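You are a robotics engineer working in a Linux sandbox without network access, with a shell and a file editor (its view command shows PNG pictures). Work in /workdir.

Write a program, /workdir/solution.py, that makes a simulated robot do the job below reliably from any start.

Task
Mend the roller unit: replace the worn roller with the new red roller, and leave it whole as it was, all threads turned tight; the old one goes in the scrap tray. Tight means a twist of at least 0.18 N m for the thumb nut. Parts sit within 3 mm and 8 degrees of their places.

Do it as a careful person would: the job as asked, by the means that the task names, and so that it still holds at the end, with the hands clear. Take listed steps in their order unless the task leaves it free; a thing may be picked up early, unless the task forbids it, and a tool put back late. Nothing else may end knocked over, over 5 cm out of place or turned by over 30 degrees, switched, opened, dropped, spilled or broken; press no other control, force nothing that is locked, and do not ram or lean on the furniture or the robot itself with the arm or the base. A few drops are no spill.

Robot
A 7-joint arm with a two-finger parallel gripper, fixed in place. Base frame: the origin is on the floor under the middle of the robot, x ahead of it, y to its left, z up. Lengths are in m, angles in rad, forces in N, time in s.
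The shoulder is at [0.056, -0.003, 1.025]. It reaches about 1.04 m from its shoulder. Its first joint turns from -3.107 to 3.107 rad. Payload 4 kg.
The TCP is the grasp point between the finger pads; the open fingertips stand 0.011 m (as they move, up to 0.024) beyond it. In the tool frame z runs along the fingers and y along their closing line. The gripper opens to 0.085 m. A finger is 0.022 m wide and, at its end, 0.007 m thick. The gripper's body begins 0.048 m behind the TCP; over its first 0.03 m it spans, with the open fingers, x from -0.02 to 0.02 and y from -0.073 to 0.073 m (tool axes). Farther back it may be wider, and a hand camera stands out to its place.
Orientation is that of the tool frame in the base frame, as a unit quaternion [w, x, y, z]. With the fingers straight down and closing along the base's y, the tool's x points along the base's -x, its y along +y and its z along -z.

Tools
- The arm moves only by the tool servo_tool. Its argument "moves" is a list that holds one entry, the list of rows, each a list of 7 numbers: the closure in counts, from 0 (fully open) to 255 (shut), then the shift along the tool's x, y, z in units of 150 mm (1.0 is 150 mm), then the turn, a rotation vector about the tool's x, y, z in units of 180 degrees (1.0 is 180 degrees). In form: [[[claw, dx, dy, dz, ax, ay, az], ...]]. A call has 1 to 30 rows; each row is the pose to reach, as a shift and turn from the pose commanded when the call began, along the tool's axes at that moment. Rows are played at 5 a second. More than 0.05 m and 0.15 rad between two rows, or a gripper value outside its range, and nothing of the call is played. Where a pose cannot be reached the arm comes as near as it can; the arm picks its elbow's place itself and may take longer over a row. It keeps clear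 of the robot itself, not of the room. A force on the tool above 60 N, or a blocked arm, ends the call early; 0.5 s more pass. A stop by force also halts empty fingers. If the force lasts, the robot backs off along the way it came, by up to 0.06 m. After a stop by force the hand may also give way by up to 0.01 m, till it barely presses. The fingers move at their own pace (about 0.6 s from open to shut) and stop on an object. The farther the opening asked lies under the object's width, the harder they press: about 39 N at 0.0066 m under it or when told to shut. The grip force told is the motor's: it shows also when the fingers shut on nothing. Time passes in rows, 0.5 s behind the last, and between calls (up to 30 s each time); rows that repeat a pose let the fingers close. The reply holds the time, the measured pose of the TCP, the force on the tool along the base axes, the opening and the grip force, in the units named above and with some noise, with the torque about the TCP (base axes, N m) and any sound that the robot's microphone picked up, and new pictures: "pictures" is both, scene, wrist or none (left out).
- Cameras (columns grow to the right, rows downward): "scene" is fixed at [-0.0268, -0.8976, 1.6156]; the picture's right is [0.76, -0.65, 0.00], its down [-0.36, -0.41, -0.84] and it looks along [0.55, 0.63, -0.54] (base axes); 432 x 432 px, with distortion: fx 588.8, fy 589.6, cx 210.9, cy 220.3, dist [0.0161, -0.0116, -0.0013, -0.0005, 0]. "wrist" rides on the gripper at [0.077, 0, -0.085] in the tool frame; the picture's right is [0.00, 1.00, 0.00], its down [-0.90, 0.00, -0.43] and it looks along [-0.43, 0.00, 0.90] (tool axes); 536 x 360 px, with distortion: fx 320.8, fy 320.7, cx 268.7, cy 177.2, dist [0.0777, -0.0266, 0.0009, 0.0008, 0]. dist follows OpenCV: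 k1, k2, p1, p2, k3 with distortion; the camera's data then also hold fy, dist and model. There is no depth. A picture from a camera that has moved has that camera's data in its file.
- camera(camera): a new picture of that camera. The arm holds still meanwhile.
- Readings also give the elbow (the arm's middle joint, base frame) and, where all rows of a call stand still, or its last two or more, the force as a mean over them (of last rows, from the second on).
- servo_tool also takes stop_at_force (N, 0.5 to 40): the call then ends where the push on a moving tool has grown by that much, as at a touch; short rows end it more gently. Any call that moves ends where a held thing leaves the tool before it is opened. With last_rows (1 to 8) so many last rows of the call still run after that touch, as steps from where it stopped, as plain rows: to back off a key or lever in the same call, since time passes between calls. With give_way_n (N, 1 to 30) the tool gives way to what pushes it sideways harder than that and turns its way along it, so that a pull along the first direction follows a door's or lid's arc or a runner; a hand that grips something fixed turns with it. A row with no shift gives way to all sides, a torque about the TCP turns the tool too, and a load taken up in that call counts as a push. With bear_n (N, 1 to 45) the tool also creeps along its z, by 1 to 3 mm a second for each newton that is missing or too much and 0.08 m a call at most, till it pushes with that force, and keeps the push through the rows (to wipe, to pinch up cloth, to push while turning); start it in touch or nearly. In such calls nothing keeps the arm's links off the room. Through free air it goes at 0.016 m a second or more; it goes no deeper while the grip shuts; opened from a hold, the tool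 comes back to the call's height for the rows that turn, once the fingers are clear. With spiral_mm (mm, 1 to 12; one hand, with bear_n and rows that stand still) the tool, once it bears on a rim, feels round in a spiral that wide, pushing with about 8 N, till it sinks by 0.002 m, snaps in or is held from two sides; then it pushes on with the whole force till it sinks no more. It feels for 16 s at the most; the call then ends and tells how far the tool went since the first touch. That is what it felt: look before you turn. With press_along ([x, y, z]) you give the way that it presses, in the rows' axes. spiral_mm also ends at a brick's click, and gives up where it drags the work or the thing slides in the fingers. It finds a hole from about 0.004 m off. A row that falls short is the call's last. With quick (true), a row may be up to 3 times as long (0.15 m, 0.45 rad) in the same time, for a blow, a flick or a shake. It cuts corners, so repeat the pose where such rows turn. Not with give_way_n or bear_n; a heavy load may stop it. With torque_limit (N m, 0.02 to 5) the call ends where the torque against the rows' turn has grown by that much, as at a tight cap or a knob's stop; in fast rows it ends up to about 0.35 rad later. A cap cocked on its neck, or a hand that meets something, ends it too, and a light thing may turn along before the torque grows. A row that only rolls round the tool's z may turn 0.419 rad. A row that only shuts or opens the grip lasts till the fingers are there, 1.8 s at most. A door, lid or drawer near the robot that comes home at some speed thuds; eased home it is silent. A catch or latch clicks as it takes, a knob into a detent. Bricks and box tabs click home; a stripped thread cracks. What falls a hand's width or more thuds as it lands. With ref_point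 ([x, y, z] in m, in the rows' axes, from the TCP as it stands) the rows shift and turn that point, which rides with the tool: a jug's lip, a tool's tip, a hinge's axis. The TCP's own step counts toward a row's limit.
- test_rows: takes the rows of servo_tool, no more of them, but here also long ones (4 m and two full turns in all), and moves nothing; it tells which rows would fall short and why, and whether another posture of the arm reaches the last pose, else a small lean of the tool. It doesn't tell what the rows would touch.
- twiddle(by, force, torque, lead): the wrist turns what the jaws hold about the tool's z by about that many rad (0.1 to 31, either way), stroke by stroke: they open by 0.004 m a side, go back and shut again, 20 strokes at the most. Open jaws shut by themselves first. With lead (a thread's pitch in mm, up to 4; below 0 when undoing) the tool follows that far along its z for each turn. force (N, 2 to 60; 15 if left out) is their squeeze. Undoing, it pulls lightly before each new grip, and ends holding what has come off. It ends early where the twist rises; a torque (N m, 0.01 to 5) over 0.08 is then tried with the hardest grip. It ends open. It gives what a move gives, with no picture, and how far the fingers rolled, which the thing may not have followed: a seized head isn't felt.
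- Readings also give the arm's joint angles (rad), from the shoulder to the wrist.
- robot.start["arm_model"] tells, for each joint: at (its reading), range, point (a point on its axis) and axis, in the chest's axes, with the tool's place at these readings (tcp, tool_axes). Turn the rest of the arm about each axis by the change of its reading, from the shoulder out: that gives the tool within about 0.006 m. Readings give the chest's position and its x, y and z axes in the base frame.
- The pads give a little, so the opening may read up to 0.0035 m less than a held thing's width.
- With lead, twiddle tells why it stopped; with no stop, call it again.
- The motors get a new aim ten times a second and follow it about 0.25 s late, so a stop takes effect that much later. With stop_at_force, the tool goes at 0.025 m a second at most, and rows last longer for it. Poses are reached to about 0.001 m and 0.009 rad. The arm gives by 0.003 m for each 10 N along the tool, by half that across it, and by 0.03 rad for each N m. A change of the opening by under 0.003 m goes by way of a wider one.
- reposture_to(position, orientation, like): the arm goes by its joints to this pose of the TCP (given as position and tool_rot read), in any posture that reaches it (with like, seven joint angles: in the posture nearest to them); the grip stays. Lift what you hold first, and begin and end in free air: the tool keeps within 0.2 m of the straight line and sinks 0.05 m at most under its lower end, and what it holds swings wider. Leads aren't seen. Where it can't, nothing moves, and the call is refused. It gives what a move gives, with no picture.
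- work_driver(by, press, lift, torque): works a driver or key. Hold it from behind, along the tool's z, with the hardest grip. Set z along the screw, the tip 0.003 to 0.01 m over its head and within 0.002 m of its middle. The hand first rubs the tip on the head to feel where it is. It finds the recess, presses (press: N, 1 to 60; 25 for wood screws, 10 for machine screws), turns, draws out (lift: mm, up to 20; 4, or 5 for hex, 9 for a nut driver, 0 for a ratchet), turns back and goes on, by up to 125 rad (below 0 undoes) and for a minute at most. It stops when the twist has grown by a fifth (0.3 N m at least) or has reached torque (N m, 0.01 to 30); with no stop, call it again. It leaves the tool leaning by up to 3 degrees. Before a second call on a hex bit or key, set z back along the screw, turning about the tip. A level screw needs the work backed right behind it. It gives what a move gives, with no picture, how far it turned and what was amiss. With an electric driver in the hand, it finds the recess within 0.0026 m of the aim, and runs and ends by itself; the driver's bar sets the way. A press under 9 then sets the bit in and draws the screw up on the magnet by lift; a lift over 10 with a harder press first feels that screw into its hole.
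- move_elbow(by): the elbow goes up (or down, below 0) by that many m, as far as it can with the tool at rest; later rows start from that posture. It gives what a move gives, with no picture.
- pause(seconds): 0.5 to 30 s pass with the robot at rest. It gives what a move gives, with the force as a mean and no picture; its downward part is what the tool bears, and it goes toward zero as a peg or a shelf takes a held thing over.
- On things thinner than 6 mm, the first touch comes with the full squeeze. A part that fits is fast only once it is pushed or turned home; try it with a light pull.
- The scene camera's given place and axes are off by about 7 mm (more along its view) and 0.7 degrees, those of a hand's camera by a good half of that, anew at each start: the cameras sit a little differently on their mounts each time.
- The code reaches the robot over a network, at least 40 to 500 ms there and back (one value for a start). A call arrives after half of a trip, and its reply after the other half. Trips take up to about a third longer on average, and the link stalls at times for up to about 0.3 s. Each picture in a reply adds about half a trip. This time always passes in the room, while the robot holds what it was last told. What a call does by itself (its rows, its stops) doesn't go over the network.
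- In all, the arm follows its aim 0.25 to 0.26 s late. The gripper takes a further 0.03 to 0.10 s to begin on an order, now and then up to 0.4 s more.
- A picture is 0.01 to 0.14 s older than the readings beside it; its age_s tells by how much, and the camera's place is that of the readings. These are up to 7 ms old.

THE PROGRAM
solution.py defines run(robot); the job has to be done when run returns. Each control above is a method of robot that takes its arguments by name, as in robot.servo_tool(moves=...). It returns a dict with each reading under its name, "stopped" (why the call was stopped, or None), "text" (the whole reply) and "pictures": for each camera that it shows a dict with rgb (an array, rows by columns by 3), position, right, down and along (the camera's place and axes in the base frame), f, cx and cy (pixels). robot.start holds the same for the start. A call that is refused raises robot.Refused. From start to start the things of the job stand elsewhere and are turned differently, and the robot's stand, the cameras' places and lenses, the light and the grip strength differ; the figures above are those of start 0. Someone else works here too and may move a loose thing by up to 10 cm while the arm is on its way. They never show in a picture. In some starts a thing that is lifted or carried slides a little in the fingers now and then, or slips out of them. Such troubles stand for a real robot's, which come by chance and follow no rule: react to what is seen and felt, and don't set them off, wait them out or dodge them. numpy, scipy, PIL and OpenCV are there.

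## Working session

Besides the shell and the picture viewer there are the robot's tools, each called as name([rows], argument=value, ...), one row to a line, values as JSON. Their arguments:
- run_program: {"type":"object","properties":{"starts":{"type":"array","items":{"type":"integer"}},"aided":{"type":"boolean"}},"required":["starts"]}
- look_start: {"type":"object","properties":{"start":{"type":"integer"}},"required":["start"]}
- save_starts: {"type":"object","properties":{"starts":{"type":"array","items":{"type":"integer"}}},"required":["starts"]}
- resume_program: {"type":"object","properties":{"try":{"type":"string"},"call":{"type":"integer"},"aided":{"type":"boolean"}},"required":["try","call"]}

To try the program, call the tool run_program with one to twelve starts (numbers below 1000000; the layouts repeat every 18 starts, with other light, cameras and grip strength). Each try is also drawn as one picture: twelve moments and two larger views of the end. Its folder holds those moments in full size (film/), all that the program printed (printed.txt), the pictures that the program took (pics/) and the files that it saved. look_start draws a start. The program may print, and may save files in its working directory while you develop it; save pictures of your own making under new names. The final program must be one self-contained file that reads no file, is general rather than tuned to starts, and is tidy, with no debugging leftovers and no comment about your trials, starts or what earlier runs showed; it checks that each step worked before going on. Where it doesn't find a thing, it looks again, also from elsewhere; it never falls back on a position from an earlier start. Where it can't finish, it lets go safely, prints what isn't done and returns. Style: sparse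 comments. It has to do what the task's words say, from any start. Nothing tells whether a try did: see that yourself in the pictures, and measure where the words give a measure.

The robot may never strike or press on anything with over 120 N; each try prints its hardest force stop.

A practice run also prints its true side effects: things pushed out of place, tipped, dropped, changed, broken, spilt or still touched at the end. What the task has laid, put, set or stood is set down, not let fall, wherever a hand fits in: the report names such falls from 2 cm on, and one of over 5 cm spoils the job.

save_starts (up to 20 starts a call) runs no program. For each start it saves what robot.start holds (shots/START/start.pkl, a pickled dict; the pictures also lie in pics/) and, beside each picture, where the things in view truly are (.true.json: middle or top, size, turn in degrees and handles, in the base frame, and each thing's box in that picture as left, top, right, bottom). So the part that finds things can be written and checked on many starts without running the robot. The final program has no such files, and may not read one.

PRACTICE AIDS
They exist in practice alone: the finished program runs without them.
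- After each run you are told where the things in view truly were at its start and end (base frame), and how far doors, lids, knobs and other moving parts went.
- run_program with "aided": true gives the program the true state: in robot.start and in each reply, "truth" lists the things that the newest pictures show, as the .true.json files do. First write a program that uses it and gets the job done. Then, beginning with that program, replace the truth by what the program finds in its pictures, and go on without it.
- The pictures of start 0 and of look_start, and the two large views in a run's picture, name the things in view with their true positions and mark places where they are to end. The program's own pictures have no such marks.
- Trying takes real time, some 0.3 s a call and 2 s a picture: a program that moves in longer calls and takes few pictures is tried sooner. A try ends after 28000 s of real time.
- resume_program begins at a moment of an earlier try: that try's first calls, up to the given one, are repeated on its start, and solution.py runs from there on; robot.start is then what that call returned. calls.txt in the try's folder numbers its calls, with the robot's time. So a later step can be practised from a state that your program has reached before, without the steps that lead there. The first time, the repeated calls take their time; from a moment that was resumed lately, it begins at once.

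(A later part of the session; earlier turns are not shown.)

```bash
cd /workdir; diff -ru dev/src_v5 dev/src
```

```text
diff -ru dev/src_v5/2_parts.py dev/src/2_parts.py
--- dev/src_v5/2_parts.py	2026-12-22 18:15:25.250465768 +0000
+++ dev/src/2_parts.py	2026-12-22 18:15:25.266372522 +0000
@@ -258,7 +258,8 @@
         return replace(self, pose=Pose(pinch - axes[:, 2] * (fingertip(self.width) - self.depth), axes))
 
     def points(self):
-        return self.pose.out(hand_points(round(self.opening, 3)))
+        """The hand, both open and shut on the part."""
+        return self.pose.out(np.vstack([hand_points(round(gap, 3)) for gap in (self.opening, self.width)]))
 
     def is_like(self, other):
         return norm(self.pose.p - other.pose.p) < 0.01 and norm(rotvec_of(self.pose.R.T @ other.pose.R)) < 0.2
diff -ru dev/src_v5/4_bench.py dev/src/4_bench.py
--- dev/src_v5/4_bench.py	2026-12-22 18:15:25.250382458 +0000
+++ dev/src/4_bench.py	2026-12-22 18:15:25.266946732 +0000
@@ -12,14 +12,17 @@
         self.fixed = []
         self.cells = np.stack(np.meshgrid(np.arange(0.1, 1.2, self.CELL), np.arange(-0.8, 0.8, self.CELL), [0.0],
                                           indexing="ij"), -1)[:, :, 0]
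-        self.inland = np.full(self.cells.shape[:2], -1.0, np.float32)
+        self.bare = np.zeros(self.cells.shape[:2], bool)
+        self.inland = np.full(self.bare.shape, -1.0, np.float32)
 
-    def chart(self, views):
+    def chart(self, views, boxes=()):
+        """Add what the views show of the bench, and the ground round these known things."""
         points = self.cells + UP * self.level
-        bare = np.max([sample(view.colour["bench"], view.project(points)) for view in views], axis=0) > 0.9
-        for box in self.obstacles():
-            bare |= box.plan_distance(points) < 0.025
-        bare = cv2.medianBlur(bare.astype(np.uint8), 5)
+        for view in views:
+            self.bare |= sample(view.colour["bench"], view.project(points)) > 0.9
+        for box in boxes:
+            self.bare |= box.plan_distance(points) < 0.025
+        bare = cv2.medianBlur(self.bare.astype(np.uint8), 5)
         self.inland = self.CELL * (cv2.distanceTransform(1 - bare, cv2.DIST_L2, 5)
                                    - cv2.distanceTransform(bare, cv2.DIST_L2, 5))
 
@@ -44,7 +47,7 @@
         """Where the part could rest: on the bench, or on any broad flat top."""
         obstacles = self.obstacles(part)
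         grid = lattice(radius, step) + vec(near[0], near[1], self.level)
-        places = [grid[self.bare_around(grid) > -0.01]]
+        places = [grid[self.bare_around(grid) > -0.015]]
         for box in obstacles:
             if part.round and box.half[0] > 0.05 and box.half[1] > 0.015:
                 places.append(grid[box.plan_distance(grid) < 0] + UP * (box.top - self.level))
diff -ru dev/src_v5/5_job.py dev/src/5_job.py
--- dev/src_v5/5_job.py	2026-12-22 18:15:25.250480788 +0000
+++ dev/src/5_job.py	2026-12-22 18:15:25.267501953 +0000
@@ -43,17 +43,13 @@
         def discard():
             self.transfer(self.worn, self.is_in_tray, self.scrap)
 
-        def check_tray():
-            self.find_tray()
-            discard()
-
         return [("find the unit, the tray and the red roller", self.survey),
                 *map(strip, [*self.nuts, self.guard, *self.sleeves, self.plate]),
                 ("tell which roller is worn", self.find_worn), strip(self.collar),
                 ("put the worn roller in the scrap tray", discard),
                 *map(refit, [self.new, self.collar, self.plate, *self.sleeves[::-1], self.guard, *self.nuts[::-1]]),
                 *map(tighten, self.nuts),
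-                ("check the finished unit", self.inspect), ("check the scrap tray", check_tray)]
+                ("check the finished unit", self.inspect), ("check the scrap tray", discard)]
 
     # ------------------------------------------------------------ getting about
 
@@ -131,12 +127,13 @@
         else:
             raise Trouble("the roller unit or the scrap tray is not to be seen")
         self.find_loose(self.new, views)
-        bench.chart(views)
+        bench.chart(views, bench.obstacles())
         self.feel_bench()
         views += self.calibrate(views)
         for part in (self.tray, self.new):
             self.find_loose(part, views)
-        bench.chart(views)
+        bench.bare[:] = False
+        bench.chart(views, bench.obstacles())
         if not self.new.pose:
             self.new.pose, self.new.lost = bench.unit, True
             self.locate(self.new)
@@ -271,7 +268,9 @@
                 with suppress(Mishap):
                     self.spread(WIDEST)
                     self.travel(goal)
-                yield arm.look()
+                view = arm.look()
+                self.bench.chart([view])
+                yield view
 
     def search_small(self, part, spots):
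         """On the bench it lies flat, but on the unit it may be caught at any angle."""
@@ -551,7 +550,11 @@
             ways += [(rest, [grasp, *after]) for after in self.next_moves(part, part.settled(rest, 0.0))]
         ways.sort(key=lambda way: abs(wrap(yaw_of(way[1][0].pose.R) - self.arm.now[3])))
         for slack in (0.012, 0.018, 0.04):
-            spot, k = self.free_spot(part, ways)
+            try:
+                spot, k = self.free_spot(part, ways)
+            except Trouble:
+                # Any open spot will do for a change of grip.
+                spot, k = self.free_spot(part, [(rest, grasps[:1]) for rest, grasps in ways])
             self.failed_spots.append(spot)
             if self.set_down(part, ways[k][1][0].pose.shifted(spot), bench.level, slack):
                 return self.failed_spots.clear()
@@ -620,6 +623,7 @@
 
     def find_tray(self):
         bench, tray = self.bench, self.tray
+        self.spread(WIDEST)
         for x, y, turned in ((0, 0, 0), (-0.08, 0, 0), (0.08, 0, 0), (0, 0, PI), (0, 0.08, PI / 2)):
             view = self.view_from(tray.pose.p + bench.unit.R @ vec(x, y, 0.19), bench.unit.heading + turned)
             found = sightings(view, tray, tray.pose.p + lattice(0.15, 0.008), 0.008, bench.fixed)
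@@ -629,7 +633,6 @@
         raise Trouble("the scrap tray is not to be found")
 
     def scrap(self, part):
-        self.find_tray()
         tray = self.tray.pose
         # The fingers open along the tray's length.
         yaws = [tray.heading + side * PI / 2 for side in (-1, 1)]
@@ -766,6 +769,8 @@
             try:
                 if self.held:
                     self.park(part)
+                if part is self.worn:
+                    self.find_tray()
                 self.locate(part)
                 # A part that has fallen into place is still taken up and set down properly.
                 if arrived(part) and not fallen:
```

```bash
cd /workdir; cat dev/src/0_head.py dev/src/1_view.py
```

```text
"""Replace the worn roller of the roller unit.

The unit is stripped onto the bench and built up again in the leaflet's order.
Parts are found by fitting their outlines to pictures of the hand camera, whose
mounting error is measured on the unit itself.
"""
from contextlib import suppress
from dataclasses import dataclass, replace
from functools import cache, cached_property
from itertools import product
from typing import Callable

import cv2
import numpy as np
from scipy.optimize import least_squares
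from scipy.spatial.transform import Rotation

PI = np.pi
UP = np.array([0.0, 0.0, 1.0])


class Trouble(Exception):
    """The job cannot go on."""


class Mishap(Trouble):
    """A step went wrong and may be tried again."""


class Slip(Mishap):
    """The held part has left the fingers."""


class Strain(Mishap):
    """The arm has not got to where it was sent."""


# ---------------------------------------------------------------- geometry

def vec(*values):
    return np.array(values, float)


def norm(v):
    return np.linalg.norm(v, axis=-1)


def turn(rotvec):
    return cv2.Rodrigues(np.asarray(rotvec, float))[0]


def spin(angle):
    return turn(UP * angle)


def rotvec_of(matrix):
    return Rotation.from_matrix(matrix).as_rotvec()


def wrap(angle, period=2 * PI):
    return (angle + period / 2) % period - period / 2


def lattice(radius, step):
    """Level offsets within a radius, the nearest first."""
    ticks = step * np.arange(-int(radius / step), int(radius / step) + 1)
    points = np.stack(np.meshgrid(ticks, ticks, [0.0]), -1).reshape(-1, 3)
    points = points[norm(points) <= radius]
    return points[np.argsort(norm(points), kind="stable")]


@dataclass
class Pose:
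    p: np.ndarray
    R: np.ndarray

    def out(self, local):
        return np.asarray(local) @ self.R.T + self.p

    def into(self, world):
        return (np.asarray(world) - self.p) @ self.R

    def __mul__(self, other):
        return Pose(self.out(other.p), self.R @ other.R)

    def inverse(self):
        return Pose(-self.p @ self.R, self.R.T)

    def shifted(self, shift):
        return Pose(self.p + shift, self.R)

    def way_to(self, other, step):
        """Poses up to the other one, at most this angle apart."""
        angles = rotvec_of(self.R.T @ other.R)
        shares = np.linspace(0, 1, 2 + int(norm(angles) / step))[1:]
        return [Pose(self.p + k * (other.p - self.p), self.R @ turn(k * angles)) for k in shares]

    @property
    def heading(self):
        return float(np.arctan2(self.R[1, 0], self.R[0, 0]))


class Box:
    def __init__(self, frame, low, high):
        low, high = vec(*low), vec(*high)
        self.pose, self.half = Pose(frame.out((low + high) / 2), frame.R), np.abs(high - low) / 2
        self.top = self.pose.p[2] + np.abs(frame.R[2]) @ self.half

    def distance(self, points):
        d = np.abs(self.pose.into(points)) - self.half
        return norm(np.maximum(d, 0)) + np.minimum(d.max(-1), 0)

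    def plan_distance(self, points):
        return self.distance(points + (self.pose.p[2] - points[..., 2:]) * UP)

    def hides(self, eye, points):
        a = self.pose.into(eye)
        d = self.pose.into(points) - a + 1e-12
        t0, t1 = (-self.half - a) / d, (self.half - a) / d
        enter, leave = np.minimum(t0, t1).max(-1), np.maximum(t0, t1).min(-1)
        return (enter < leave) & (leave > 0) & (enter < 1 - 0.002 / norm(d))

    def points(self, step):
        ticks = [np.linspace(-h, h, 2 + int(2 * h / step)) for h in self.half]
        return self.pose.out(np.stack(np.meshgrid(*ticks), -1).reshape(-1, 3))


def block(half_x, half_y, height, x=0.0, y=0.0):
    return (x - half_x, y - half_y, 0.0), (x + half_x, y + half_y, height)


# ---------------------------------------------------------------- the hand

WIDEST = 0.0855
ORIGIN = Pose(np.zeros(3), np.eye(3))


def tool_axes(yaw, pitch=0.0):
    """Fingers down. At yaw 0 they close along y; pitch lifts the camera's side."""
    return spin(yaw) @ turn([0, pitch, 0]) @ np.diag([-1.0, 1.0, -1.0])


def yaw_of(axes):
    return float(np.arctan2(-axes[0, 1], axes[1, 1]))


def fingertip(gap):
    """How far the fingertips stand beyond the TCP."""
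    return float(np.interp(gap, [0, 0.016, 0.032, 0.045, 0.057, 0.07, 0.085],
                           [0.024, 0.0242, 0.0233, 0.0218, 0.0198, 0.0165, 0.011]))


@cache
def hand_points(gap):
    """Points that fill the fingers, gripper, wrist and camera, in the tool frame."""
    h, tip = gap / 2, fingertip(gap)
    # z, inner y, outer y, half thickness
    sections = np.array([(-0.25, 0, 0.047, 0.047), (-0.1, 0, 0.066, 0.04),
                         (-0.063, 0, 0.064 + h / 5, 0.038), (-0.048, 0, 0.05 + h / 1.8, 0.02),
                         (tip - 0.047, h, h + 0.031, 0.02), (tip - 0.037, h, h + 0.017, 0.011),
                         (tip - 0.008, h, h + 0.012, 0.011), (tip, h, h + 0.0075, 0.011)])
    points = [Box(ORIGIN, (0.04, -0.045, -0.11), (0.1, 0.045, -0.07)).points(0.02)]
    for z in np.r_[-0.25:-0.1:0.03, sections[1:, 0], tip - vec(0.004, 0.015, 0.025, 0.054)]:
        inner, outer, thick = (np.interp(z, sections[:, 0], column) for column in sections.T[1:])
        x, y = np.linspace(-thick, thick, 3 + int(thick / 0.005)), np.linspace(inner, outer, 3 + int(thick / 0.007))
        points.append(np.stack(np.meshgrid(x, np.r_[y, -y], z), -1).reshape(-1, 3))
    return np.vstack(points)


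# ---------------------------------------------------------------- pictures

DIRECTIONS = np.arange(12) * PI / 12
BENCH_GREEN = vec(-0.2, 0.0, -0.11)     # logarithms of red, green and blue over green


def sample(image, uv):
    flat = np.ascontiguousarray(uv, np.float32).reshape(-1, 2)
    padded = np.zeros((len(flat) // 4096 + 1) * 8192, np.float32).reshape(-1, 2)
    padded[:len(flat)] = flat
    values = cv2.remap(image, padded.reshape(-1, 4096, 2), None, cv2.INTER_LINEAR)
    return values.reshape(len(padded), -1)[:len(flat)].reshape(uv.shape[:-1] + image.shape[2:])


def camera_pose(picture):
    u, _, vt = np.linalg.svd(np.array([picture[k] for k in ("right", "down", "along")], float).T)
    return Pose(vec(*picture["position"]), u @ vt)


class View:
    """A picture of the hand camera; eye is that camera's pose in the tool frame."""

    def __init__(self, picture, tool, gap, eye):
        rgb = picture["rgb"].astype(np.float32)
        self.focal = vec(picture["f"], picture.get("fy", picture["f"]))
        self.centre = vec(picture["cx"], picture["cy"])
        self.dist = vec(*picture.get("dist", np.zeros(5)))
        self.cam = self.given = tool * eye
        tone = cv2.GaussianBlur(np.sqrt(rgb + 4) * 16, (0, 0), 0.7)
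        self.gx = cv2.Scharr(tone, cv2.CV_32F, 1, 0) / 32
        self.gy = cv2.Scharr(tone, cv2.CV_32F, 0, 1) / 32
        xx, yy, xy = (self.gx ** 2).mean(2), (self.gy ** 2).mean(2), (self.gx * self.gy).mean(2)
        self.grain = max(0.8, 3 * float(np.sqrt(np.percentile(xx + yy, 35))))
        self.slant = np.dstack([xx - yy, 2 * xy]) / (xx + yy + self.grain ** 2)[..., None]
        fingers = self.finger_mask(rgb.shape[:2], tool, gap)
        self.open = np.pad(1 - fingers[3:-3, 3:-3], 3).astype(np.float32)
        self.colour = self.classify(rgb, fingers > 0)

    def finger_mask(self, shape, tool, gap):
        mask, half, tip = np.zeros(shape, np.uint8), gap / 2, fingertip(gap)
        links = ((0.0115, 0.008, 0.0), (0.009, 0.016, 0.006), (0.016, 0.03, 0.04), (0.02, 0.045, 0.055))
        for side, (thick, outer, back) in product((-1, 1), links):
            link = Box(tool, (-thick, side * half, -0.06), (thick, side * (half + outer), tip - back))
            cv2.fillConvexPoly(mask, cv2.convexHull(self.project(link.points(0.01)).round().astype(np.int32)), 1)
        return mask

    def classify(self, rgb, fingers):
        tone = np.log(cv2.GaussianBlur(rgb, (0, 0), 1.0) + 6)
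        # The grey fingers give a rough white balance, the green bench a finer one.
        tone -= np.median(tone[fingers] - tone[fingers][:, 1:2], axis=0)
        cast = tone - tone[..., 1:2] - BENCH_GREEN
        if (norm(cast) < 0.12).mean() > 0.05:
            tone -= np.median(cast[norm(cast) < 0.12], axis=0)
        r, g, b = tone.transpose(2, 0, 1)
        green = (g - r > 0.07) & (g - b > 0.04) & (g - (r + b) / 2 > 0.08)
        level = np.median(g[green] if green.any() else g)
        masks = {"bench": green & (g > level - 0.75),
                 "yellow": (g - b > 0.6) & (r - g > 0) & (r - g < 0.45) & (r > level - 0.35),
                 "red": (r - g > 0.65) & (g - b < 0.33),
                 "blue": (b - r > 0.45) & (b - g > 0.15),
                 "brown": (r - g > 0.2) & (r - g < 0.65) & (g - b > 0.12) & (g - b < 0.55)}
        masks["grey"] = ~(masks["bench"] | masks["yellow"] | masks["red"] | masks["blue"])
        masks["black"] = masks["grey"] & (g < level - 0.1)
        masks["steel"] = masks["grey"] - 0.62 * masks["black"]      # it may mirror the dark hand
        return {name: np.float32(mask) * self.open for name, mask in masks.items()}

    def correct(self, mount):
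        self.cam = self.given * Pose(mount[:3], turn(mount[3:]))

    def project(self, points):
        c = self.cam.into(points)
        depth = np.maximum(c[..., 2], 1e-3)
        x, y = np.clip(c[..., 0] / depth, -1.3, 1.3), np.clip(c[..., 1] / depth, -1.0, 1.0)
        k1, k2, p1, p2, k3 = self.dist
        r2 = x * x + y * y
        k = 1 + r2 * (k1 + r2 * (k2 + r2 * k3))
        return np.stack([x * k + 2 * p1 * x * y + p2 * (r2 + 2 * x * x),
                         y * k + p1 * (r2 + 2 * y * y) + 2 * p2 * x * y], -1) * self.focal + self.centre

    def sees(self, points, blockers=()):
        seen = sample(self.open, self.project(points)) > 0.9
        for blocker in blockers:
            seen &= ~blocker.hides(self.cam.p, points)
        return seen

    def share(self, colour, points):
        """How much of the points (last axis but one) has the colour; little if few are in view."""
        uv = self.project(points)
        seen = np.maximum(sample(self.open, uv).mean(-1), 0.5)
        return sample(self.colour[colour], uv).mean(-1) / seen

    def normals(self, points, tangents):
        uv = self.project(points)
        t = self.project(points + tangents * 1e-4) - uv
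        t /= norm(t)[..., None] + 1e-12
        return uv, np.stack([-t[..., 1], t[..., 0]], -1)

    def agreement(self, uv, n):
        """Per point, near 1 where the picture has an edge with this normal."""
        s = sample(self.slant, uv)
        return s[..., 0] * (n[..., 0] ** 2 - n[..., 1] ** 2) + s[..., 1] * 2 * n[..., 0] * n[..., 1]

    @cached_property
    def edge_distances(self):
        """How far each pixel is from an edge, for each of twelve directions of its normal, one below the other."""
        angle, faint = np.arctan2(self.slant[..., 1], self.slant[..., 0]) / 2, norm(self.slant) * self.open < 0.6
        return np.vstack([cv2.distanceTransform(np.uint8(faint | (np.abs(wrap(angle - a, PI)) > 0.2)), cv2.DIST_L2, 3)
                          for a in DIRECTIONS])

    def nearness(self, points, tangents, blur):
        """Like share, but of the points that lie within about so many pixels of an edge in their direction."""
        uv, n = self.normals(points, tangents)
        seen = sample(self.open, uv)
        uv[..., 1] += len(self.open) * (np.round(np.arctan2(n[..., 1], n[..., 0]) * 12 / PI) % 12)
        near = seen / (1 + (sample(self.edge_distances, uv) / blur) ** 2)
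        return near.mean(-1) / np.maximum(seen.mean(-1), 0.7)

    def find_edges(self, uv, n, reach):
        """The nearest clear edge across each outline point: pixel, normal, weight."""
        steps = np.arange(-reach - 0.5, reach + 0.6, 0.25)
        grid = uv[:, None] + steps[None, :, None] * n[:, None]
        gx, gy, nx, ny = sample(self.gx, grid), sample(self.gy, grid), n[:, None, 0:1], n[:, None, 1:2]
        across = ((gx * nx + gy * ny) ** 2).mean(-1)
        along = ((gy * nx - gx * ny) ** 2).mean(-1)
        strength = np.sqrt(across)
        inner = strength[:, 1:-1]
        peak = (inner >= strength[:, :-2]) & (inner > strength[:, 2:]) & (across > 3 * along)[:, 1:-1]
        clear = inner / (inner + 2 * self.grain)
        merit = peak * (inner > 0.7 * self.grain) * clear * np.exp(-0.5 * (steps[1:-1] / reach) ** 2)
        row, best = np.arange(len(uv)), merit.argmax(1) + 1
        a, b, c = (strength[row, best + k] for k in (-1, 0, 1))
        shift = steps[best] + 0.25 * np.clip((a - c) / (2 * (a - 2 * b + c) - 1e-9), -0.5, 0.5)
        return uv + shift[:, None] * n, n, (merit.max(1) > 0) * clear[row, best - 1]

    def trace(self, outline, pose, blockers=()):
        """The outline's visible points in the part's frame, with their pixels and normals."""
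        edges = outline(pose.into(self.cam.p))
        edges = edges[self.sees(pose.out(edges[:, :3]), blockers)]
        return edges[:, :3], *self.normals(pose.out(edges[:, :3]), edges[:, 3:] @ pose.R.T)

    def support(self, outline, pose, blockers=(), all_round=False):
        """How much of the outline shows. All round, its weakest direction counts: a straight edge won't do."""
        points, uv, n = self.trace(outline, pose, blockers)
        agreement = self.agreement(uv, n)
        mean = float(agreement.sum()) / max(len(points), 50)
        if not all_round:
            return mean
        weights = (n @ [np.cos(DIRECTIONS), np.sin(DIRECTIONS)]) ** 6
        return min(mean, float(((agreement @ weights + 1.5 * mean) / (weights.sum(0) + 3)).min()))

    def align(self, outline, pose, shifts, turns=(0.0,), blockers=()):
        """The best support among these shifts and turns about the vertical, and its pose."""
        best = (0.0, pose)
        for angle in turns:
            turned = Pose(pose.p, spin(angle) @ pose.R)
            points, _, n = self.trace(outline, turned, blockers)
            if len(points) >= 30:
                some = np.linspace(0, len(points) - 1, min(len(points), 120)).astype(int)
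                scores = self.agreement(self.project(turned.out(points[some]) + shifts[:, None]), n[some]).mean(1)
                if scores.max() > best[0]:
                    best = (float(scores.max()), turned.shifted(shifts[scores.argmax()]))
        return best


def fit(views, outline, pose, freedom, axes=np.eye(3), blockers=(), reaches=(3, 2, 1.5), mount=None):
    """Move a pose onto the pictures' edges, along and about the axes as far as freedom allows.

    A correction of the camera's mount, if given, is refined in place along with it."""
    spread = np.r_[freedom, [0.004] * 3 + [0.01] * 3 if mount is not None else []]

    def moved(x):
        d = x * spread
        if mount is not None:
            mount[:] = d[6:]
            for view in views:
                view.correct(mount)
        return Pose(pose.p + axes @ d[:3], turn(axes @ d[3:6]) @ pose.R)

    def misfit(x, found, scale):
        now, errors = moved(x), [x]
        for view, points, pixels, normals, weight in found:
            off = ((view.project(now.out(points)) - pixels) * normals).sum(1) / scale
            errors.append(weight * np.sign(off) * np.sqrt(np.log1p(off ** 2)))
        return np.concatenate(errors)

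    x = np.r_[np.zeros(6), mount / spread[6:] if mount is not None else []]
    for reach in reaches:
        now = moved(x)
        traces = [(view, *view.trace(outline, now, blockers)) for view in views]
        found = [(view, points, *view.find_edges(uv, n, reach)) for view, points, uv, n in traces if len(points)]
        x = least_squares(misfit, x, args=(found, reach / 4), max_nfev=20).x
    return moved(x)
```

```bash
cd /workdir; cat dev/src/2_parts.py
```

```text
# ---------------------------------------------------------------- the parts
# An outline gives the edges that an eye sees, as rows of point and tangent. It is
# in the part's frame: origin in the middle of the foot, x along the length.

def circle(radius, z, x=0.0, y=0.0):
    a = np.linspace(0, 2 * PI, max(12, int(2 * PI * radius / 0.0012)), endpoint=False)
    c, s = np.cos(a), np.sin(a)
    return np.c_[x + radius * c, y + radius * s, z + 0 * a, -s, c, 0 * a]


def line(a, b, step=0.003):
    a, b = vec(*a), vec(*b)
    n = max(2, int(norm(b - a) / step))
    return np.c_[a + np.outer((np.arange(n) + 0.5) / n, b - a), np.tile((b - a) / norm(b - a), (n, 1))]


def silhouette(corners, eye):
    """The edges of a box at which a face that the eye sees meets one that it does not."""
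    corners, edges = np.array(corners), []
    facing = np.array([eye < corners[0], eye > corners[1]])
    for axis, i, j in product(np.flatnonzero(corners[1] - corners[0] > 0.008), (0, 1), (0, 1)):
        u, v = (axis + 1) % 3, (axis + 2) % 3
        if facing[i, u] != facing[j, v]:
            ends = corners.copy()
            ends[:, u], ends[:, v] = corners[i, u], corners[j, v]
            edges.append(line(*ends, 0.0015 if axis else 0.003))
    return np.vstack(edges)


def unhidden(edges, blocks, eye):
    edges = np.vstack(edges)
    return edges[~np.any([Box(ORIGIN, *corners).hides(eye, edges[:, :3]) for corners in blocks], axis=0)]


def tube(radius, rings, low, high, eye):
    edges = []
    for z, facing in ((high, eye[2] > high), (low, eye[2] < low)):
        rim = circle(radius, z)
        edges += [rim, *(circle(r, z) for r in rings)] if facing else [rim[rim[:, :2] @ eye[:2] > radius ** 2]]
    distance = norm(eye[:2])
    if distance > 1.5 * radius:
        for side in (-1, 1):
            a = np.arctan2(eye[1], eye[0]) + side * np.arccos(radius / distance)
            x, y = radius * np.cos(a), radius * np.sin(a)
            edges.append(line((x, y, low), (x, y, high), 0.0018))
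    return np.vstack(edges)


def nut_outline(eye):
    if eye[2] > 0:
        return tube(0.0135, [0.0033], 0.005, 0.017, eye)
    return np.vstack([tube(0.0135, [], 0.005, 0.017, eye), circle(HUB, 0), circle(0.0033, 0)])


def barrel(radius, height, streaks, eye):
    """A cylinder seen from its side: its rims, its sides, and lines along it at these angles from the eye."""
    rims = np.vstack([circle(radius - 0.0003, z) for z in (0.0002, height - 0.0002)])
    lines = [line(foot + UP * 0.001, foot + UP * (height - 0.001), 0.001)
             for foot in (spin(np.arctan2(eye[1], eye[0]) + a)[:, 0] * radius for a in (-1.52, *streaks, 1.52))]
    return np.vstack([rims[rims[:, :2] @ eye[:2] > 0.4 * radius * norm(eye[:2])], *lines])


def sleeve_outline(eye):
    if abs(eye[2]) < 0.9 * norm(eye[:2]):
        # Its ends mirror the bench, and its polished side is streaked.
        return barrel(0.008, 0.014, (-0.4, 0.0, 0.4), eye)
    bevel = circle(0.0068, 0.014)
    facing = (bevel[:, :2] @ eye[:2] > 0) & (eye[2] > 0.05)
    return np.vstack([tube(0.008, [0.0033], 0.0012, 0.0133, eye), bevel[facing]])


def collar_outline(eye):
    if abs(eye[2]) < 0.25 * norm(eye[:2]):
        return barrel(0.009, 0.009, (), eye)
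    if abs(eye[2]) < 0.9 * norm(eye[:2]):
        return tube(0.009, [0.0047], 0.0005, 0.0085, eye)
    return tube(0.009, [0.0047], 0.0012, 0.0083, eye)


def roller_outline(eye):
    return tube(0.0158, [0.0075, 0.0046], 0, 0.05, eye)


def guard_outline(eye):
    flange, handle = GUARD.blocks
    edges = [silhouette(flange, eye), *(circle(0.0036, 0.004 * (eye[2] > 0), x) for x in STUDS)]
    if eye[2] > 1.5 * abs(eye[1]):
        # From above, only the bevelled ends of the handle stand out from the flange.
        ends = [side * x for side in (-1, 1) for x in ((0.0373, 0.0403) if side * eye[0] > 0.04 else (0.039,))]
        edges += [line((x, -0.006, 0.02), (x, 0.006, 0.02), 0.0015) for x in ends]
    else:
        rim = silhouette(((-0.0395, -0.0075, 0.004), (0.0395, 0.0075, 0.0195)), eye)
        edges.append(rim[rim[:, 2] > 0.006])
    return unhidden(edges, [flange, block(0.036, 0.006, 0.018)], eye)


def plate_outline(eye):
    flange, face = silhouette(PLATE.blocks[0], eye), 0.005 * (eye[2] > 0)
    lips = [line((-0.05, y, 0.0165), (0.05, y, 0.0165)) for y in (-0.028, 0.028)]
    holes = [circle(0.0046, face, x) for x in SHAFTS] + [circle(0.0036, face, x) for x in STUDS]
    return unhidden([flange[(np.abs(flange[:, 0]) > 0.06) | (eye[2] < 0)], *lips, *holes], PLATE.blocks, eye)


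def guard_crest(eye):
    return silhouette(((-0.039, -0.006, 0.0195), (0.039, 0.006, 0.0195)), eye)


def plate_crest(eye):
    return np.vstack([line((-0.05, y, 0.0165), (0.05, y, 0.0165)) for y in (-0.025, 0.025)])


def tray_outline(eye):
    rim = silhouette(((-0.07, -0.055, 0.038), (0.07, 0.055, 0.038)), eye)
    return rim[(np.abs(rim[:, 0]) < 0.06) | (np.abs(rim[:, 1]) < 0.045)]


def unit_outline(eye):
    """The whole unit: guard, tops of the nuts, and the washers of the base."""
    guard = silhouette(((-0.102, -0.017, 0.105), (0.102, 0.017, 0.109)), eye)
    nuts = [circle(r, 0.126, x) for r, x in product((0.0135, 0.0032), STUDS)]
    washers = [circle(0.0077, 0.007, x, y) for x, y in product((-0.118, 0.118), (-0.026, 0.026))]
    return np.vstack([guard[np.abs(guard[:, 0]) < 0.068], *nuts, unhidden(washers, [block(0.105, 0.031, 0.126)], eye)])


@dataclass(eq=False)
class Part:
    name: str
    colour: str
    outline: Callable
    size: tuple             # half length, half width, height
    middle: float           # height of the middle of its bulk
    width: float = 0.0      # where it is gripped
    tips: float = 0.0       # fingertips above its foot when it is gripped
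    seat: float = 0.0       # its foot above the bench when it is fitted
    station: float = 0.0    # its place along the unit
    berth: tuple = ()       # where it best waits, in the unit's frame
    blocks: tuple = ()
    crest: Callable = None  # the outline of what tells its top from its underside
    pose: Pose = None
    lost: bool = False

    @property
    def round(self):
        return self.size[0] == self.size[1]

    @property
    def is_nut(self):
        return self.outline is nut_outline

    @property
    def upright(self):
        return self.pose.R[2, 2] > 0.99

    def on_side(self, pose):
        _, y, z = np.abs(pose.R[2])
        return z < (0.7 if self.round else y)

    def boxes(self, pose):
        return [Box(pose, *corners) for corners in self.blocks or [block(*self.size)]]

    def points(self, pose):
        if self.round:
            ring = np.array([spin(a)[:, 0] for a in np.arange(16) * PI / 8] + [np.zeros(3)]) * self.size[0]
            return pose.out(np.vstack([ring + UP * z for z in np.linspace(0, self.size[2], 4)]))
        return np.vstack([box.points(0.01) for box in self.boxes(pose)])

    def underside(self, pose):
        return self.points(pose)[:, 2].min()

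    def settled(self, pose, level):
        """The rest that it tips into from this pose."""
        x, y, z = pose.R[:, 2]
        heading, tip = pose.heading, 0 if z > 0 or (self.round and not self.is_nut) else PI
        if self.on_side(pose):
            heading, tip = np.arctan2(x, -y), PI / 2
        return self.rested(spin(heading) @ turn([tip, 0, 0]), pose.out(UP * self.middle), level)

    def rested(self, axes, middle=np.zeros(3), level=0.0):
        pose = Pose(middle - axes[:, 2] * self.middle, axes)
        return pose.shifted(UP * (level - self.underside(pose)))

    def contour(self, margin):
        """Points around the level section through its middle, this far outside of it."""
        x, y = self.size[0] + margin, self.size[1] + margin
        if self.round:
            return circle(x, 0)[::2, :3]
        corners = [(x, y, 0), (-x, y, 0), (-x, -y, 0), (x, -y, 0)]
        return np.vstack([line(corners[k - 1], corners[k], 0.012)[:, :3] for k in range(4)])

    def rests(self):
        """The ways it can rest: its axes, and the height of its middle."""
        if not self.round:
            return [(np.eye(3), self.middle)]
        sides = np.arange(0, 2 * PI if self.is_nut else PI, PI / 16)
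        rests = [(np.eye(3), self.middle)] + [(spin(a) @ turn([PI / 2, 0, 0]), self.size[0]) for a in sides]
        return rests + [(turn([PI, 0, 0]), self.size[2] - self.middle)] * self.is_nut


STUDS, STUD_TOP = (0.088, -0.088), 0.119
SHAFTS, SHAFT_TOP = (0.044, 0.0, -0.044), 0.094
THREAD_PITCH, THREAD_LENGTH = 0.001, 0.0065
BASE = block(0.129, 0.038, 0.007)
FRAME = [BASE, block(0.102, 0.028, 0.026),
         *(block(0.007, 0.007, 0.013, x, y) for x, y in product((-0.118, 0.118), (-0.026, 0.026))),
         *(block(0.006, 0.006, 0.086, x) for x in STUDS), *(block(0.003, 0.003, STUD_TOP, x) for x in STUDS),
         *(block(0.004, 0.004, SHAFT_TOP, x) for x in SHAFTS)]
HUB = 0.008             # the radius of a thumb nut's hub
TRAY_FLOOR = 0.004

NUT = Part("thumb nut", "black", nut_outline, (0.0135, 0.0135, 0.017), 0.011, 0.027, 0.0045, 0.109)
SLEEVE = Part("spacer sleeve", "steel", sleeve_outline, (0.008, 0.008, 0.014), 0.007, 0.016, 0.0025, 0.091)
COLLAR = Part("thrust collar", "blue", collar_outline, (0.009, 0.009, 0.009), 0.0045, 0.018, 0.002, 0.076)
ROLLER = Part("red roller", "red", roller_outline, (0.016, 0.016, 0.05), 0.025, 0.032, 0.027, 0.026)
GUARD = Part("finger guard", "yellow", guard_outline, (0.102, 0.017, 0.02), 0.003, 0.016, 0.0065, 0.105,
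             blocks=(block(0.102, 0.017, 0.004), block(0.04, 0.008, 0.02)), crest=guard_crest)
PLATE = Part("top plate", "grey", plate_outline, (0.102, 0.028, 0.017), 0.004, 0.056, 0.0025, 0.086,
             blocks=(block(0.102, 0.028, 0.005), *(block(0.05, 0.0015, 0.017, 0, y) for y in (-0.0265, 0.0265))),
             crest=plate_crest)
TRAY = Part("scrap tray", "grey", tray_outline, (0.07, 0.055, 0.038), 0.019,
            blocks=(block(0.067, 0.052, TRAY_FLOOR), *(block(0.002, 0.055, 0.038, x) for x in (-0.068, 0.068)),
                    *(block(0.07, 0.002, 0.038, 0, y) for y in (-0.053, 0.053))))


@dataclass
class Grasp:
    pose: Pose
    width: float
    opening: float
    depth: float = 0.006    # from the fingertips back to where the part is pinched
    room: float = 0.0

    @classmethod
    def of(cls, part, pose, yaw, pitch=0.0, width=None, spare=0.014, higher=0.0, at=None):
        """The fingers close level. An upright part has its usual hold; at is another one, in its own frame."""
        width = width or part.width
        axes, slant = tool_axes(yaw, pitch), abs(np.sin(pitch))
        if at is None and pose.R[2, 2] > 0.99:
            ahead, depth = 0.0, 0.006
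            pinch = pose.p + UP * (part.tips + higher + 0.011 * slant + depth * np.cos(pitch))
        else:
            pinch = pose.out(UP * part.middle if at is None else at)
            height = pinch[2] - part.underside(pose)
            if part.round and not part.on_side(pose):
                pinch[2] += part.size[2] / 2 - height
                height = part.size[2] / 2
            ahead = -0.002 * np.sign(pitch)
            deepest = 0.014 if part.round else 0.009 + width / 2 * abs(pose.R[2, 1])
            depth = min(deepest, (height - 0.0015 - higher - (0.011 - abs(ahead)) * slant) / np.cos(pitch))
        return cls(Pose(pinch - axes @ vec(ahead, 0, fingertip(width) - depth), axes),
                   width, min(width + spare, WIDEST), depth)

    @property
    def pinch(self):
        return self.pose.out(UP * (fingertip(self.width) - self.depth))

    def moved(self, pinch, pitch):
        axes = tool_axes(yaw_of(self.pose.R), pitch)
        return replace(self, pose=Pose(pinch - axes[:, 2] * (fingertip(self.width) - self.depth), axes))

    def points(self):
        """The hand, both open and shut on the part."""
        return self.pose.out(np.vstack([hand_points(round(gap, 3)) for gap in (self.opening, self.width)]))

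    def is_like(self, other):
        return norm(self.pose.p - other.pose.p) < 0.01 and norm(rotvec_of(self.pose.R.T @ other.pose.R)) < 0.2


SLIDING = (0.003, 0.003, 1e-5, 1e-5, 1e-5, 0.1)


def evidence(view, part, pose, blockers=()):
    """Edge support for a part in this pose, less where its colour is missing. Loose parts come with blockers."""
    loose = part.round and len(blockers) > 0
    solids = [box for box in blockers if max(box.half[:2]) > 0.005]
    if loose and any(box.distance(pose.out(UP * part.middle)) < 0.3 * min(part.size) for box in solids):
        return 0.0
    upright, (radius, _, height) = pose.R[2, 2] > 0.9, part.size
    if loose and part.on_side(pose):
        inside = barrel(radius, height, (-0.8, 0.0, 0.8), pose.into(view.cam.p))[:, :3]
        inside = 0.75 * inside + 0.25 * UP * part.middle
        score = float(view.share(part.colour, pose.out(inside))) / 0.8
    else:
        inside = part.contour(-0.003) + UP * (height if part.round and upright else part.middle)
        score = float(view.share(part.colour, pose.out(inside))) / (0.8 if loose else 0.4)
    score = min(score, 1.0)
    if part.is_nut and abs(pose.R[2, 2]) > 0.9:
        top = Pose(pose.p + UP * height * upright, np.eye(3))
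        hub_shows = view.align(lambda eye: circle(HUB, 0), top, lattice(0.003, 0.0004))[0] > 0.48
        score *= 0.35 if hub_shows == upright else 1.0
    around = pose.out(UP * part.middle) + circle(np.hypot(radius, height / 2) + 0.003, 0)[:, :3]
    return score * view.support(part.outline, pose, blockers, all_round=loose and view.share("bench", around) < 0.85)


def sightings(view, part, places, step, blockers=()):
    """Poses in which the picture shows a part resting at about one of the places, the likeliest first."""
    inside, outside, guesses = part.contour(-0.7 * min(step, 0.004)), part.contour(step), []
    for height in {height for _, height in part.rests()}:
        middles = places + UP * height
        middles = middles[view.share(part.colour, middles[:, None] + lattice(0.008, 0.004)) > 0.2]
        middles = middles[view.sees(middles, blockers)]
        if part.round:
            middles = middles[view.share(part.colour, middles[:, None] + inside) > 0.3]
            guesses += [(0, middle, axes) for middle in middles for axes, h in part.rests() if h == height]
            continue
        for axes in map(spin, np.arange(0, PI, step / part.size[0])):
            merit = view.share(part.colour, middles[:, None] + inside @ axes.T)
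            good = np.flatnonzero(merit > 0.6)
            merit = merit[good] - 0.6 * view.share(part.colour, middles[good, None] + outside @ axes.T)
            guesses += [(m, middles[k], axes) for m, k in zip(merit, good) if m > 0.5]
    if not part.round:
        guesses = sorted(guesses, key=lambda guess: -guess[0])[:24]
    pixel = (view.cam.p[2] - places[0, 2]) / view.focal[0] if guesses else 1.0
    shifts = lattice(step * (0.72 if part.round else 1.3), 1.5 * pixel)
    turns = (0.0,) if part.round else np.linspace(-0.5, 0.5, 5) * step / part.size[0]
    rough = [view.align(part.outline, Pose(middle - axes[:, 2] * part.middle, axes), shifts, turns)
             for _, middle, axes in guesses]
    found = []
    for score, pose in sorted(rough, key=lambda item: -item[0]):
        if score < 0.25 or len(found) == 8:
            break
        if all(norm(pose.p - other.p) > 0.006 or pose.R[:, 2] @ other.R[:, 2] < 0.7 for _, other in found):
            pose = fit([view], part.outline, pose, SLIDING, blockers=blockers)
            found.append((evidence(view, part, pose, blockers), pose))
    return sorted(found, key=lambda item: -item[0])


def skeleton(part):
    """A few points of its outline and of its core, about the middle of the flange or of the round body."""
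    x, y, z = part.size
    if part.round:
        rim = tube(x, [], part.middle - z, z - part.middle, vec(1, 0, 1))
        rim = rim[np.linspace(0, len(rim) - 1, 30).astype(int)]
        return rim, 0.7 * rim[::2, :3]
    rim = np.vstack([line((-x, s * y, 0), (x, s * y, 0), 0.028) for s in (-1, 1)]
                    + [line((s * x, -y, 0), (s * x, y, 0), 0.6 * y) for s in (-1, 1)])
    return rim, rim[:14, :3] * (1, 0.3, 0)


def facing(axes, sights):
    """For each axis, the rows of a frame that has it as z and leans towards the line of sight with its x."""
    axes = axes * np.sign((axes * sights).sum(1, keepdims=True))
    sides = np.cross(axes, sights)
    sides /= norm(sides)[:, None]
    return np.stack([np.cross(sides, axes), sides, axes], axis=1)


def rough_frames(views, part, near, clearance):
    """A random search for the frames of the part's skeleton that best match the pictures."""
    rim, core = skeleton(part)

    def merit(states, blur=None):
        """A state is a position, with roll, slope and heading."""
        axes, middles = Rotation.from_euler("xyz", states[:, 3:]).as_matrix().transpose(0, 2, 1), states[:, None, :3]
        colour, edges = [], []
        for view in views:
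            if part.round:
                axes = facing(axes[:, 2], view.cam.p - states[:, :3])
            colour.append(view.share(part.colour, middles + core @ axes))
            edges.append(view.nearness(middles + rim[:, :3] @ axes, rim[:, 3:] @ axes, blur) if blur else 1.0)
        score = np.minimum(np.mean(colour, axis=0), 0.7 if part.round else 1.0) * np.mean(edges, axis=0)
        return score * (1 + 60 * np.clip(clearance(middles + core @ axes).min(1), -0.01, 0) if blur else 1.0)

    random = np.random.default_rng(0)
    states = random.uniform(-1, 1, (120000, 6)) * (0.15, 0.15, 1, PI / 2, 0.9, PI / 2)
    states[:, 4] *= random.random(len(states)) ** 3
    states[:, 2] = np.abs(part.size[0] * np.sin(states[:, 4])) + part.middle + 0.135 * np.abs(states[:, 2]) ** 2.5
    states[:, :3] += near
    states = states[np.argsort(-merit(states))[:20000]]
    stride = vec(0.0008, 0.0008, 0.0008, 0.03, 0.008, 0.008) * (vec(0.5, 0.5, 0.5, 1.5, 4, 4) if part.round else 1)
    for step, blur in enumerate(np.geomspace(8 if part.round else 12, 2, 14)):
        states = states[np.argsort(-merit(states, blur))[:max(60, int(500 * 0.75 ** step))]]
        steps = random.normal(0, blur, (len(states), 24, 6)) * stride * (random.random((len(states), 24, 6)) < 0.5)
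        tries = np.concatenate([states[:, None], states[:, None] + steps], axis=1)
        states = tries[np.arange(len(tries)), merit(tries.reshape(-1, 6), blur).reshape(-1, 25).argmax(1)]
    frames = []
    for state in states[np.argsort(-merit(states, 2))]:
        frame = Pose(state[:3], Rotation.from_euler("xyz", state[3:]).as_matrix())
        if all(norm(frame.p - other.p) > 0.008 or abs(frame.R[:, 2] @ other.R[:, 2]) < 0.97 for other in frames):
            frames.append(frame)
    return frames[:5]


def tumbled(views, part, near, obstacles):
    """Evidence for a part in any attitude near this place on the bench, and its likeliest pose."""
    obstacles, found = [box for box in obstacles if box.plan_distance(near) < 0.3], []
    freedom = (0.004, 0.004, 0.004, 0.15, *((0.15, 1e-5) if part.round else (0.04, 0.04)))

    def clearance(points):
        return np.min([points[..., 2] - near[2], *(box.distance(points) for box in obstacles)], axis=0)

    for frame in rough_frames(views, part, near, clearance):
        pair = [fit(views, part.outline, frame * Pose(-axes[:, 2] * part.middle, axes), freedom, frame.R, obstacles,
                    (5, 3, 2, 1.5)) for axes in (np.eye(3), turn([PI, 0, 0]))]
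        up = max(pair, key=lambda pose: pose.R[2, 2])
        for pose in [up] if part.round and not part.is_nut else pair:
            score = np.mean([evidence(view, part, pose, obstacles) for view in views])
            if part.crest and up.R[2, 2] > 0.85:
                crest_shows = np.mean([view.support(part.crest, up, obstacles) for view in views]) > 0.7
                score *= 1.0 if crest_shows == (pose is up) else 0.8
            # It neither floats nor sinks into anything.
            amiss = max(abs(clearance(part.points(pose)).min()) - 0.003, 0)
            found.append((score * (1 - 30 * min(amiss, 0.01)), pose))
    score, pose = max(found, key=lambda item: item[0])
    # Of the poses that look alike, the one with y upwards; a round part then has a level x.
    x, y, _ = pose.R[2]
    return score, Pose(pose.p, pose.R @ spin(np.arctan2(-x, y) if part.round else PI * (y < 0)))
```

```bash
cd /workdir; cat dev/src/3_arm.py dev/src/4_bench.py
```

```text
# ---------------------------------------------------------------- the arm

SHUT = 0.0
SWING = 1.9     # how far the wrist turns either way from its middle with the elbow at rest


class Arm:
    """Moves are paths of states: position, unwrapped yaw, and tilt from the vertical."""

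    def __init__(self, robot):
        self.robot = robot
        model = robot.start["arm_model"]
        shoulder, elbow, wrist = np.array(model["point"])[1::2]
        self.shoulder = shoulder + robot.start["chest position"]
        self.upper_arm, self.forearm = norm(elbow - shoulder), norm(wrist - elbow)
        self.reach = self.upper_arm + self.forearm - 0.008
        self.hand_length = norm(wrist - model["tcp"])
        self.holding, self.fell_short = 0.0, False
        self.read(robot.start)
        self.opening = self.gap
        self.eye = self.pose.inverse() * camera_pose(robot.start["pictures"]["wrist"])

    def read(self, reply):
        w, x, y, z = reply["tool_rot"]
        self.reply, self.gap = reply, reply["finger_gap"]
        self.pose = self.aim = Pose(vec(*reply["position"]), Rotation.from_quat([x, y, z, w]).as_matrix())
        self.now = self.state(self.pose, reply["joint angles"][6])
        if self.holding and (self.gap < 0.4 * self.holding or "left the tool" in str(reply.get("stopped"))):
            self.holding = 0.0
            raise Slip("it slipped out of the fingers")
        return reply.get("stopped")

    @property
    def strained(self):
        twist, bend = self.reply["joint angles"][4:6]
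        return self.fell_short or bend < 0 or abs(twist) > 1.9

    def middle_yaw(self, position):
        x, y, _ = position - self.shoulder
        return PI + np.arctan2(y, x)

    def state(self, pose, wrist=0.0):
        near = self.middle_yaw(pose.p) + wrist
        yaw = near + wrap(yaw_of(pose.R) - near)
        return np.r_[pose.p, yaw, rotvec_of(tool_axes(yaw).T @ pose.R)]

    @staticmethod
    def pose_of(state):
        return Pose(state[:3], tool_axes(state[3]) @ turn(state[4:]))

    @staticmethod
    def route(start, end):
        """States from start to end. A leaning hand straightens for a wide turn, lest the wrist flip."""
        corners, plumb, legs = [start, end], np.arange(7) < 4, []
        if abs(end[3] - start[3]) > 0.5 and max(norm(start[4:]), norm(end[4:])) > 0.2:
            corners[1:1] = start * plumb, end * plumb
        for a, b in zip(corners, corners[1:]):
            legs.append(np.linspace(a, b, int(max(1, norm(b[:2] - a[:2]) / 0.02, norm(b[3:] - a[3:]) / 0.11)) + 2))
        return np.vstack(legs)

    def wrist(self, pose):
        return pose.out(-UP * self.hand_length) - self.shoulder

    def reaches(self, pose, spare=0.0):
        """Whether the pose is within the joints' ranges with the elbow up, by this angle at least."""
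        wrist = self.wrist(pose)
        span = norm(wrist)
        if not 0.26 + 0.2 * spare < span <= self.reach - 0.1 * spare or wrist[0] < 0.1:
            return False
        across = vec(-wrist[1], wrist[0], 0) / norm(wrist[:2])
        droop = np.arccos((self.forearm ** 2 + span ** 2 - self.upper_arm ** 2) / (2 * self.forearm * span))
        forearm = turn(across * droop) @ wrist / span
        hinge = np.cross(forearm, pose.R[:, 2])
        hinge /= norm(hinge) + 1e-9
        angles = np.arccos(np.clip([hinge @ across, forearm @ pose.R[:, 2], -hinge @ pose.R[:, 1]], -1, 1))
        return bool((angles + spare < (1.4, 2.0, 2.75)).all())

    def works_at(self, pose, spare=0.0):
        return self.reaches(pose, spare) and self.reaches(pose.shifted(UP * 0.06), spare)

    def leaned(self, pose):
        """The pose, with the fingers pointing outwards as far as it takes to reach it."""
        axis = spin(self.middle_yaw(pose.p))[:, 1]
        for angle in np.arange(0, 0.8, 0.01):
            lean = Pose(pose.p, turn(axis * angle) @ pose.R)
            if norm(self.wrist(lean)) <= self.reach:
                break
        return lean

    def play(self, steps, **options):
        """Each step is a shift and a turn from the last aim."""
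        claw = float(np.clip(255 * (1 - self.opening / WIDEST), 0, 255))
        rows = [[claw, *map(float, shift / 0.15), *map(float, angles / PI)] for shift, angles in steps]
        aim = self.aim * Pose(steps[-1][0], turn(steps[-1][1]))
        stopped = self.read(self.robot.servo_tool(moves=[rows], **options))
        # The arm misses each aim a little differently, so the aim is followed rather than read.
        miss = aim.inverse() * self.pose
        if not stopped and "bear_n" not in options and norm(miss.p) < 0.003 and norm(rotvec_of(miss.R)) < 0.02:
            trust = 0.4 * np.any(steps)
            self.aim = aim * Pose(trust * miss.p, turn(trust * rotvec_of(miss.R)))
        return stopped

    def stay(self, count=1, **options):
        return self.play([(np.zeros(3), np.zeros(3))] * count, **options)

    def follow(self, states, step=0.025, **options):
        """Returns why the arm stopped early, if it did."""
        path = [self.pose]
        for a, b in zip([self.now, *states], states):
            count = np.ceil(max(1, norm(b[:3] - a[:3]) / step, norm(b[3:] - a[3:]) / 0.12))
            for state in np.linspace(a, b, int(count) + 1)[1:]:
                pose = self.leaned(self.pose_of(state))
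                path += path[-1].way_to(pose, 0.125)
        for first in range(1, len(path), 24):
            poses = path[first:first + 24]
            steps = [self.aim.inverse() * pose for pose in poses]
            stopped = self.play([(s.p, rotvec_of(s.R)) for s in steps], **options)
            if stopped:
                return stopped
            if norm(self.pose.p - poses[-1].p) > 0.012 or norm(rotvec_of(self.pose.R.T @ poses[-1].R)) > 0.03:
                self.fell_short = True
                raise Strain("the arm falls short")
        return None

    def feel(self, goal, force, step=0.002):
        """Move till the goal or a touch; True at a touch."""
        return bool(self.follow([self.state(goal, self.now[3] - self.middle_yaw(goal.p))], step, stop_at_force=force))

    def rise(self, height):
        self.feel(self.pose.shifted(UP * height), 20, 0.005)

    def settle(self, goal):
        for _ in range(3):
            if norm(self.pose.p - goal.p) < 0.0008 and norm(rotvec_of(self.pose.R.T @ goal.R)) < 0.008:
                return
            if self.follow([self.state(goal)], 0.01):
                raise Mishap("the hand met something")

    def fingers(self, opening):
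        self.holding = 0.0
        if opening != self.opening:
            self.opening = opening
            self.stay(2)

    def roll(self, yaw, opening, rise=0.0, **options):
        """Set the fingers, then turn them to this yaw about their own axis."""
        shares = np.linspace(0, 1, 2 + int(abs(yaw - self.now[3]) / 0.41))[int(opening == self.opening):]
        self.opening = opening
        return self.play([(-UP * rise * k, UP * (self.now[3] - yaw) * k) for k in shares], **options)

    def look(self):
        self.stay(pictures="wrist")
        return View(self.reply["pictures"]["wrist"], self.pose, self.gap, self.eye)

    def unfold(self, height):
        """Take up the working posture: elbow up, with the wrist free to turn either way."""
        x, y, z, w = map(float, Rotation.from_matrix(tool_axes(PI / 2)).as_quat())
        self.fell_short = False
        self.read(self.robot.reposture_to(position=[0.52, 0.0, float(height)], orientation=[w, x, y, z],
                                          like=[0.0, 0.3, 0.0, 1.3, 0.0, 1.5, -1.57]))

    def twiddle(self, **options):
        stopped = self.read(self.robot.twiddle(**options))
        self.opening = self.gap
        return stopped


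# ---------------------------------------------------------------- the bench

class Bench:
    """What stands where. Ground never seen as bare bench counts as a steep, high obstacle."""

    CELL = 0.004

    def __init__(self, level):
        self.level = level
        self.unit = None
        self.parts = []
        self.fixed = []
        self.cells = np.stack(np.meshgrid(np.arange(0.1, 1.2, self.CELL), np.arange(-0.8, 0.8, self.CELL), [0.0],
                                          indexing="ij"), -1)[:, :, 0]
        self.bare = np.zeros(self.cells.shape[:2], bool)
        self.inland = np.full(self.bare.shape, -1.0, np.float32)

    def chart(self, views, boxes=()):
        """Add what the views show of the bench, and the ground round these known things."""
        points = self.cells + UP * self.level
        for view in views:
            self.bare |= sample(view.colour["bench"], view.project(points)) > 0.9
        for box in boxes:
            self.bare |= box.plan_distance(points) < 0.025
        bare = cv2.medianBlur(self.bare.astype(np.uint8), 5)
        self.inland = self.CELL * (cv2.distanceTransform(1 - bare, cv2.DIST_L2, 5)
                                   - cv2.distanceTransform(bare, cv2.DIST_L2, 5))

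    def bare_around(self, points):
        """How far the known bench reaches around each point; below 0 off it."""
        return -sample(self.inland, (points[..., 1::-1] - self.cells[0, 0, 1::-1]) / self.CELL)

    def obstacles(self, without=None):
        placed = [part for part in self.parts if part is not without and part.pose and not part.lost]
        return self.fixed + [box for part in placed for box in part.boxes(part.pose)]

    def headroom(self, points, margin, obstacles):
        """The least height of the points above whatever stands within the margin of them."""
        ground = self.level + np.clip(4 * (margin - self.bare_around(points)), 0, 0.29)
        for box in obstacles:
            near = (points[..., 2] < box.top + 0.05) & (norm((points - box.pose.p)[..., :2]) < norm(box.half) + margin)
            near[near] = box.plan_distance(points[near]) < margin
            ground[near] = np.maximum(ground[near], box.top)
        return (points[..., 2] - ground).min(-1)

    def places(self, part, near, radius, step):
        """Where the part could rest: on the bench, or on any broad flat top."""
        obstacles = self.obstacles(part)
        grid = lattice(radius, step) + vec(near[0], near[1], self.level)
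        places = [grid[self.bare_around(grid) > -0.015]]
        for box in obstacles:
            if part.round and box.half[0] > 0.05 and box.half[1] > 0.015:
                places.append(grid[box.plan_distance(grid) < 0] + UP * (box.top - self.level))
        places = np.vstack(places)
        for box in obstacles:
            places = places[box.distance(places + UP * 0.003) > 0.002]
        return places

    def search_spots(self, near):
        """Spots over the open bench from which all of it can be seen, the nearest first."""
        spots = [vec(*near[:2], self.level)]
        grid = spots[0] + lattice(0.9, 0.025)
        for spot in grid[self.bare_around(grid) > 0.1]:
            if norm(spots - spot).min() > 0.14:
                spots.append(spot)
        return spots

    def seat(self, part):
        return self.unit * Pose(vec(part.station, 0, part.seat), np.eye(3))
```

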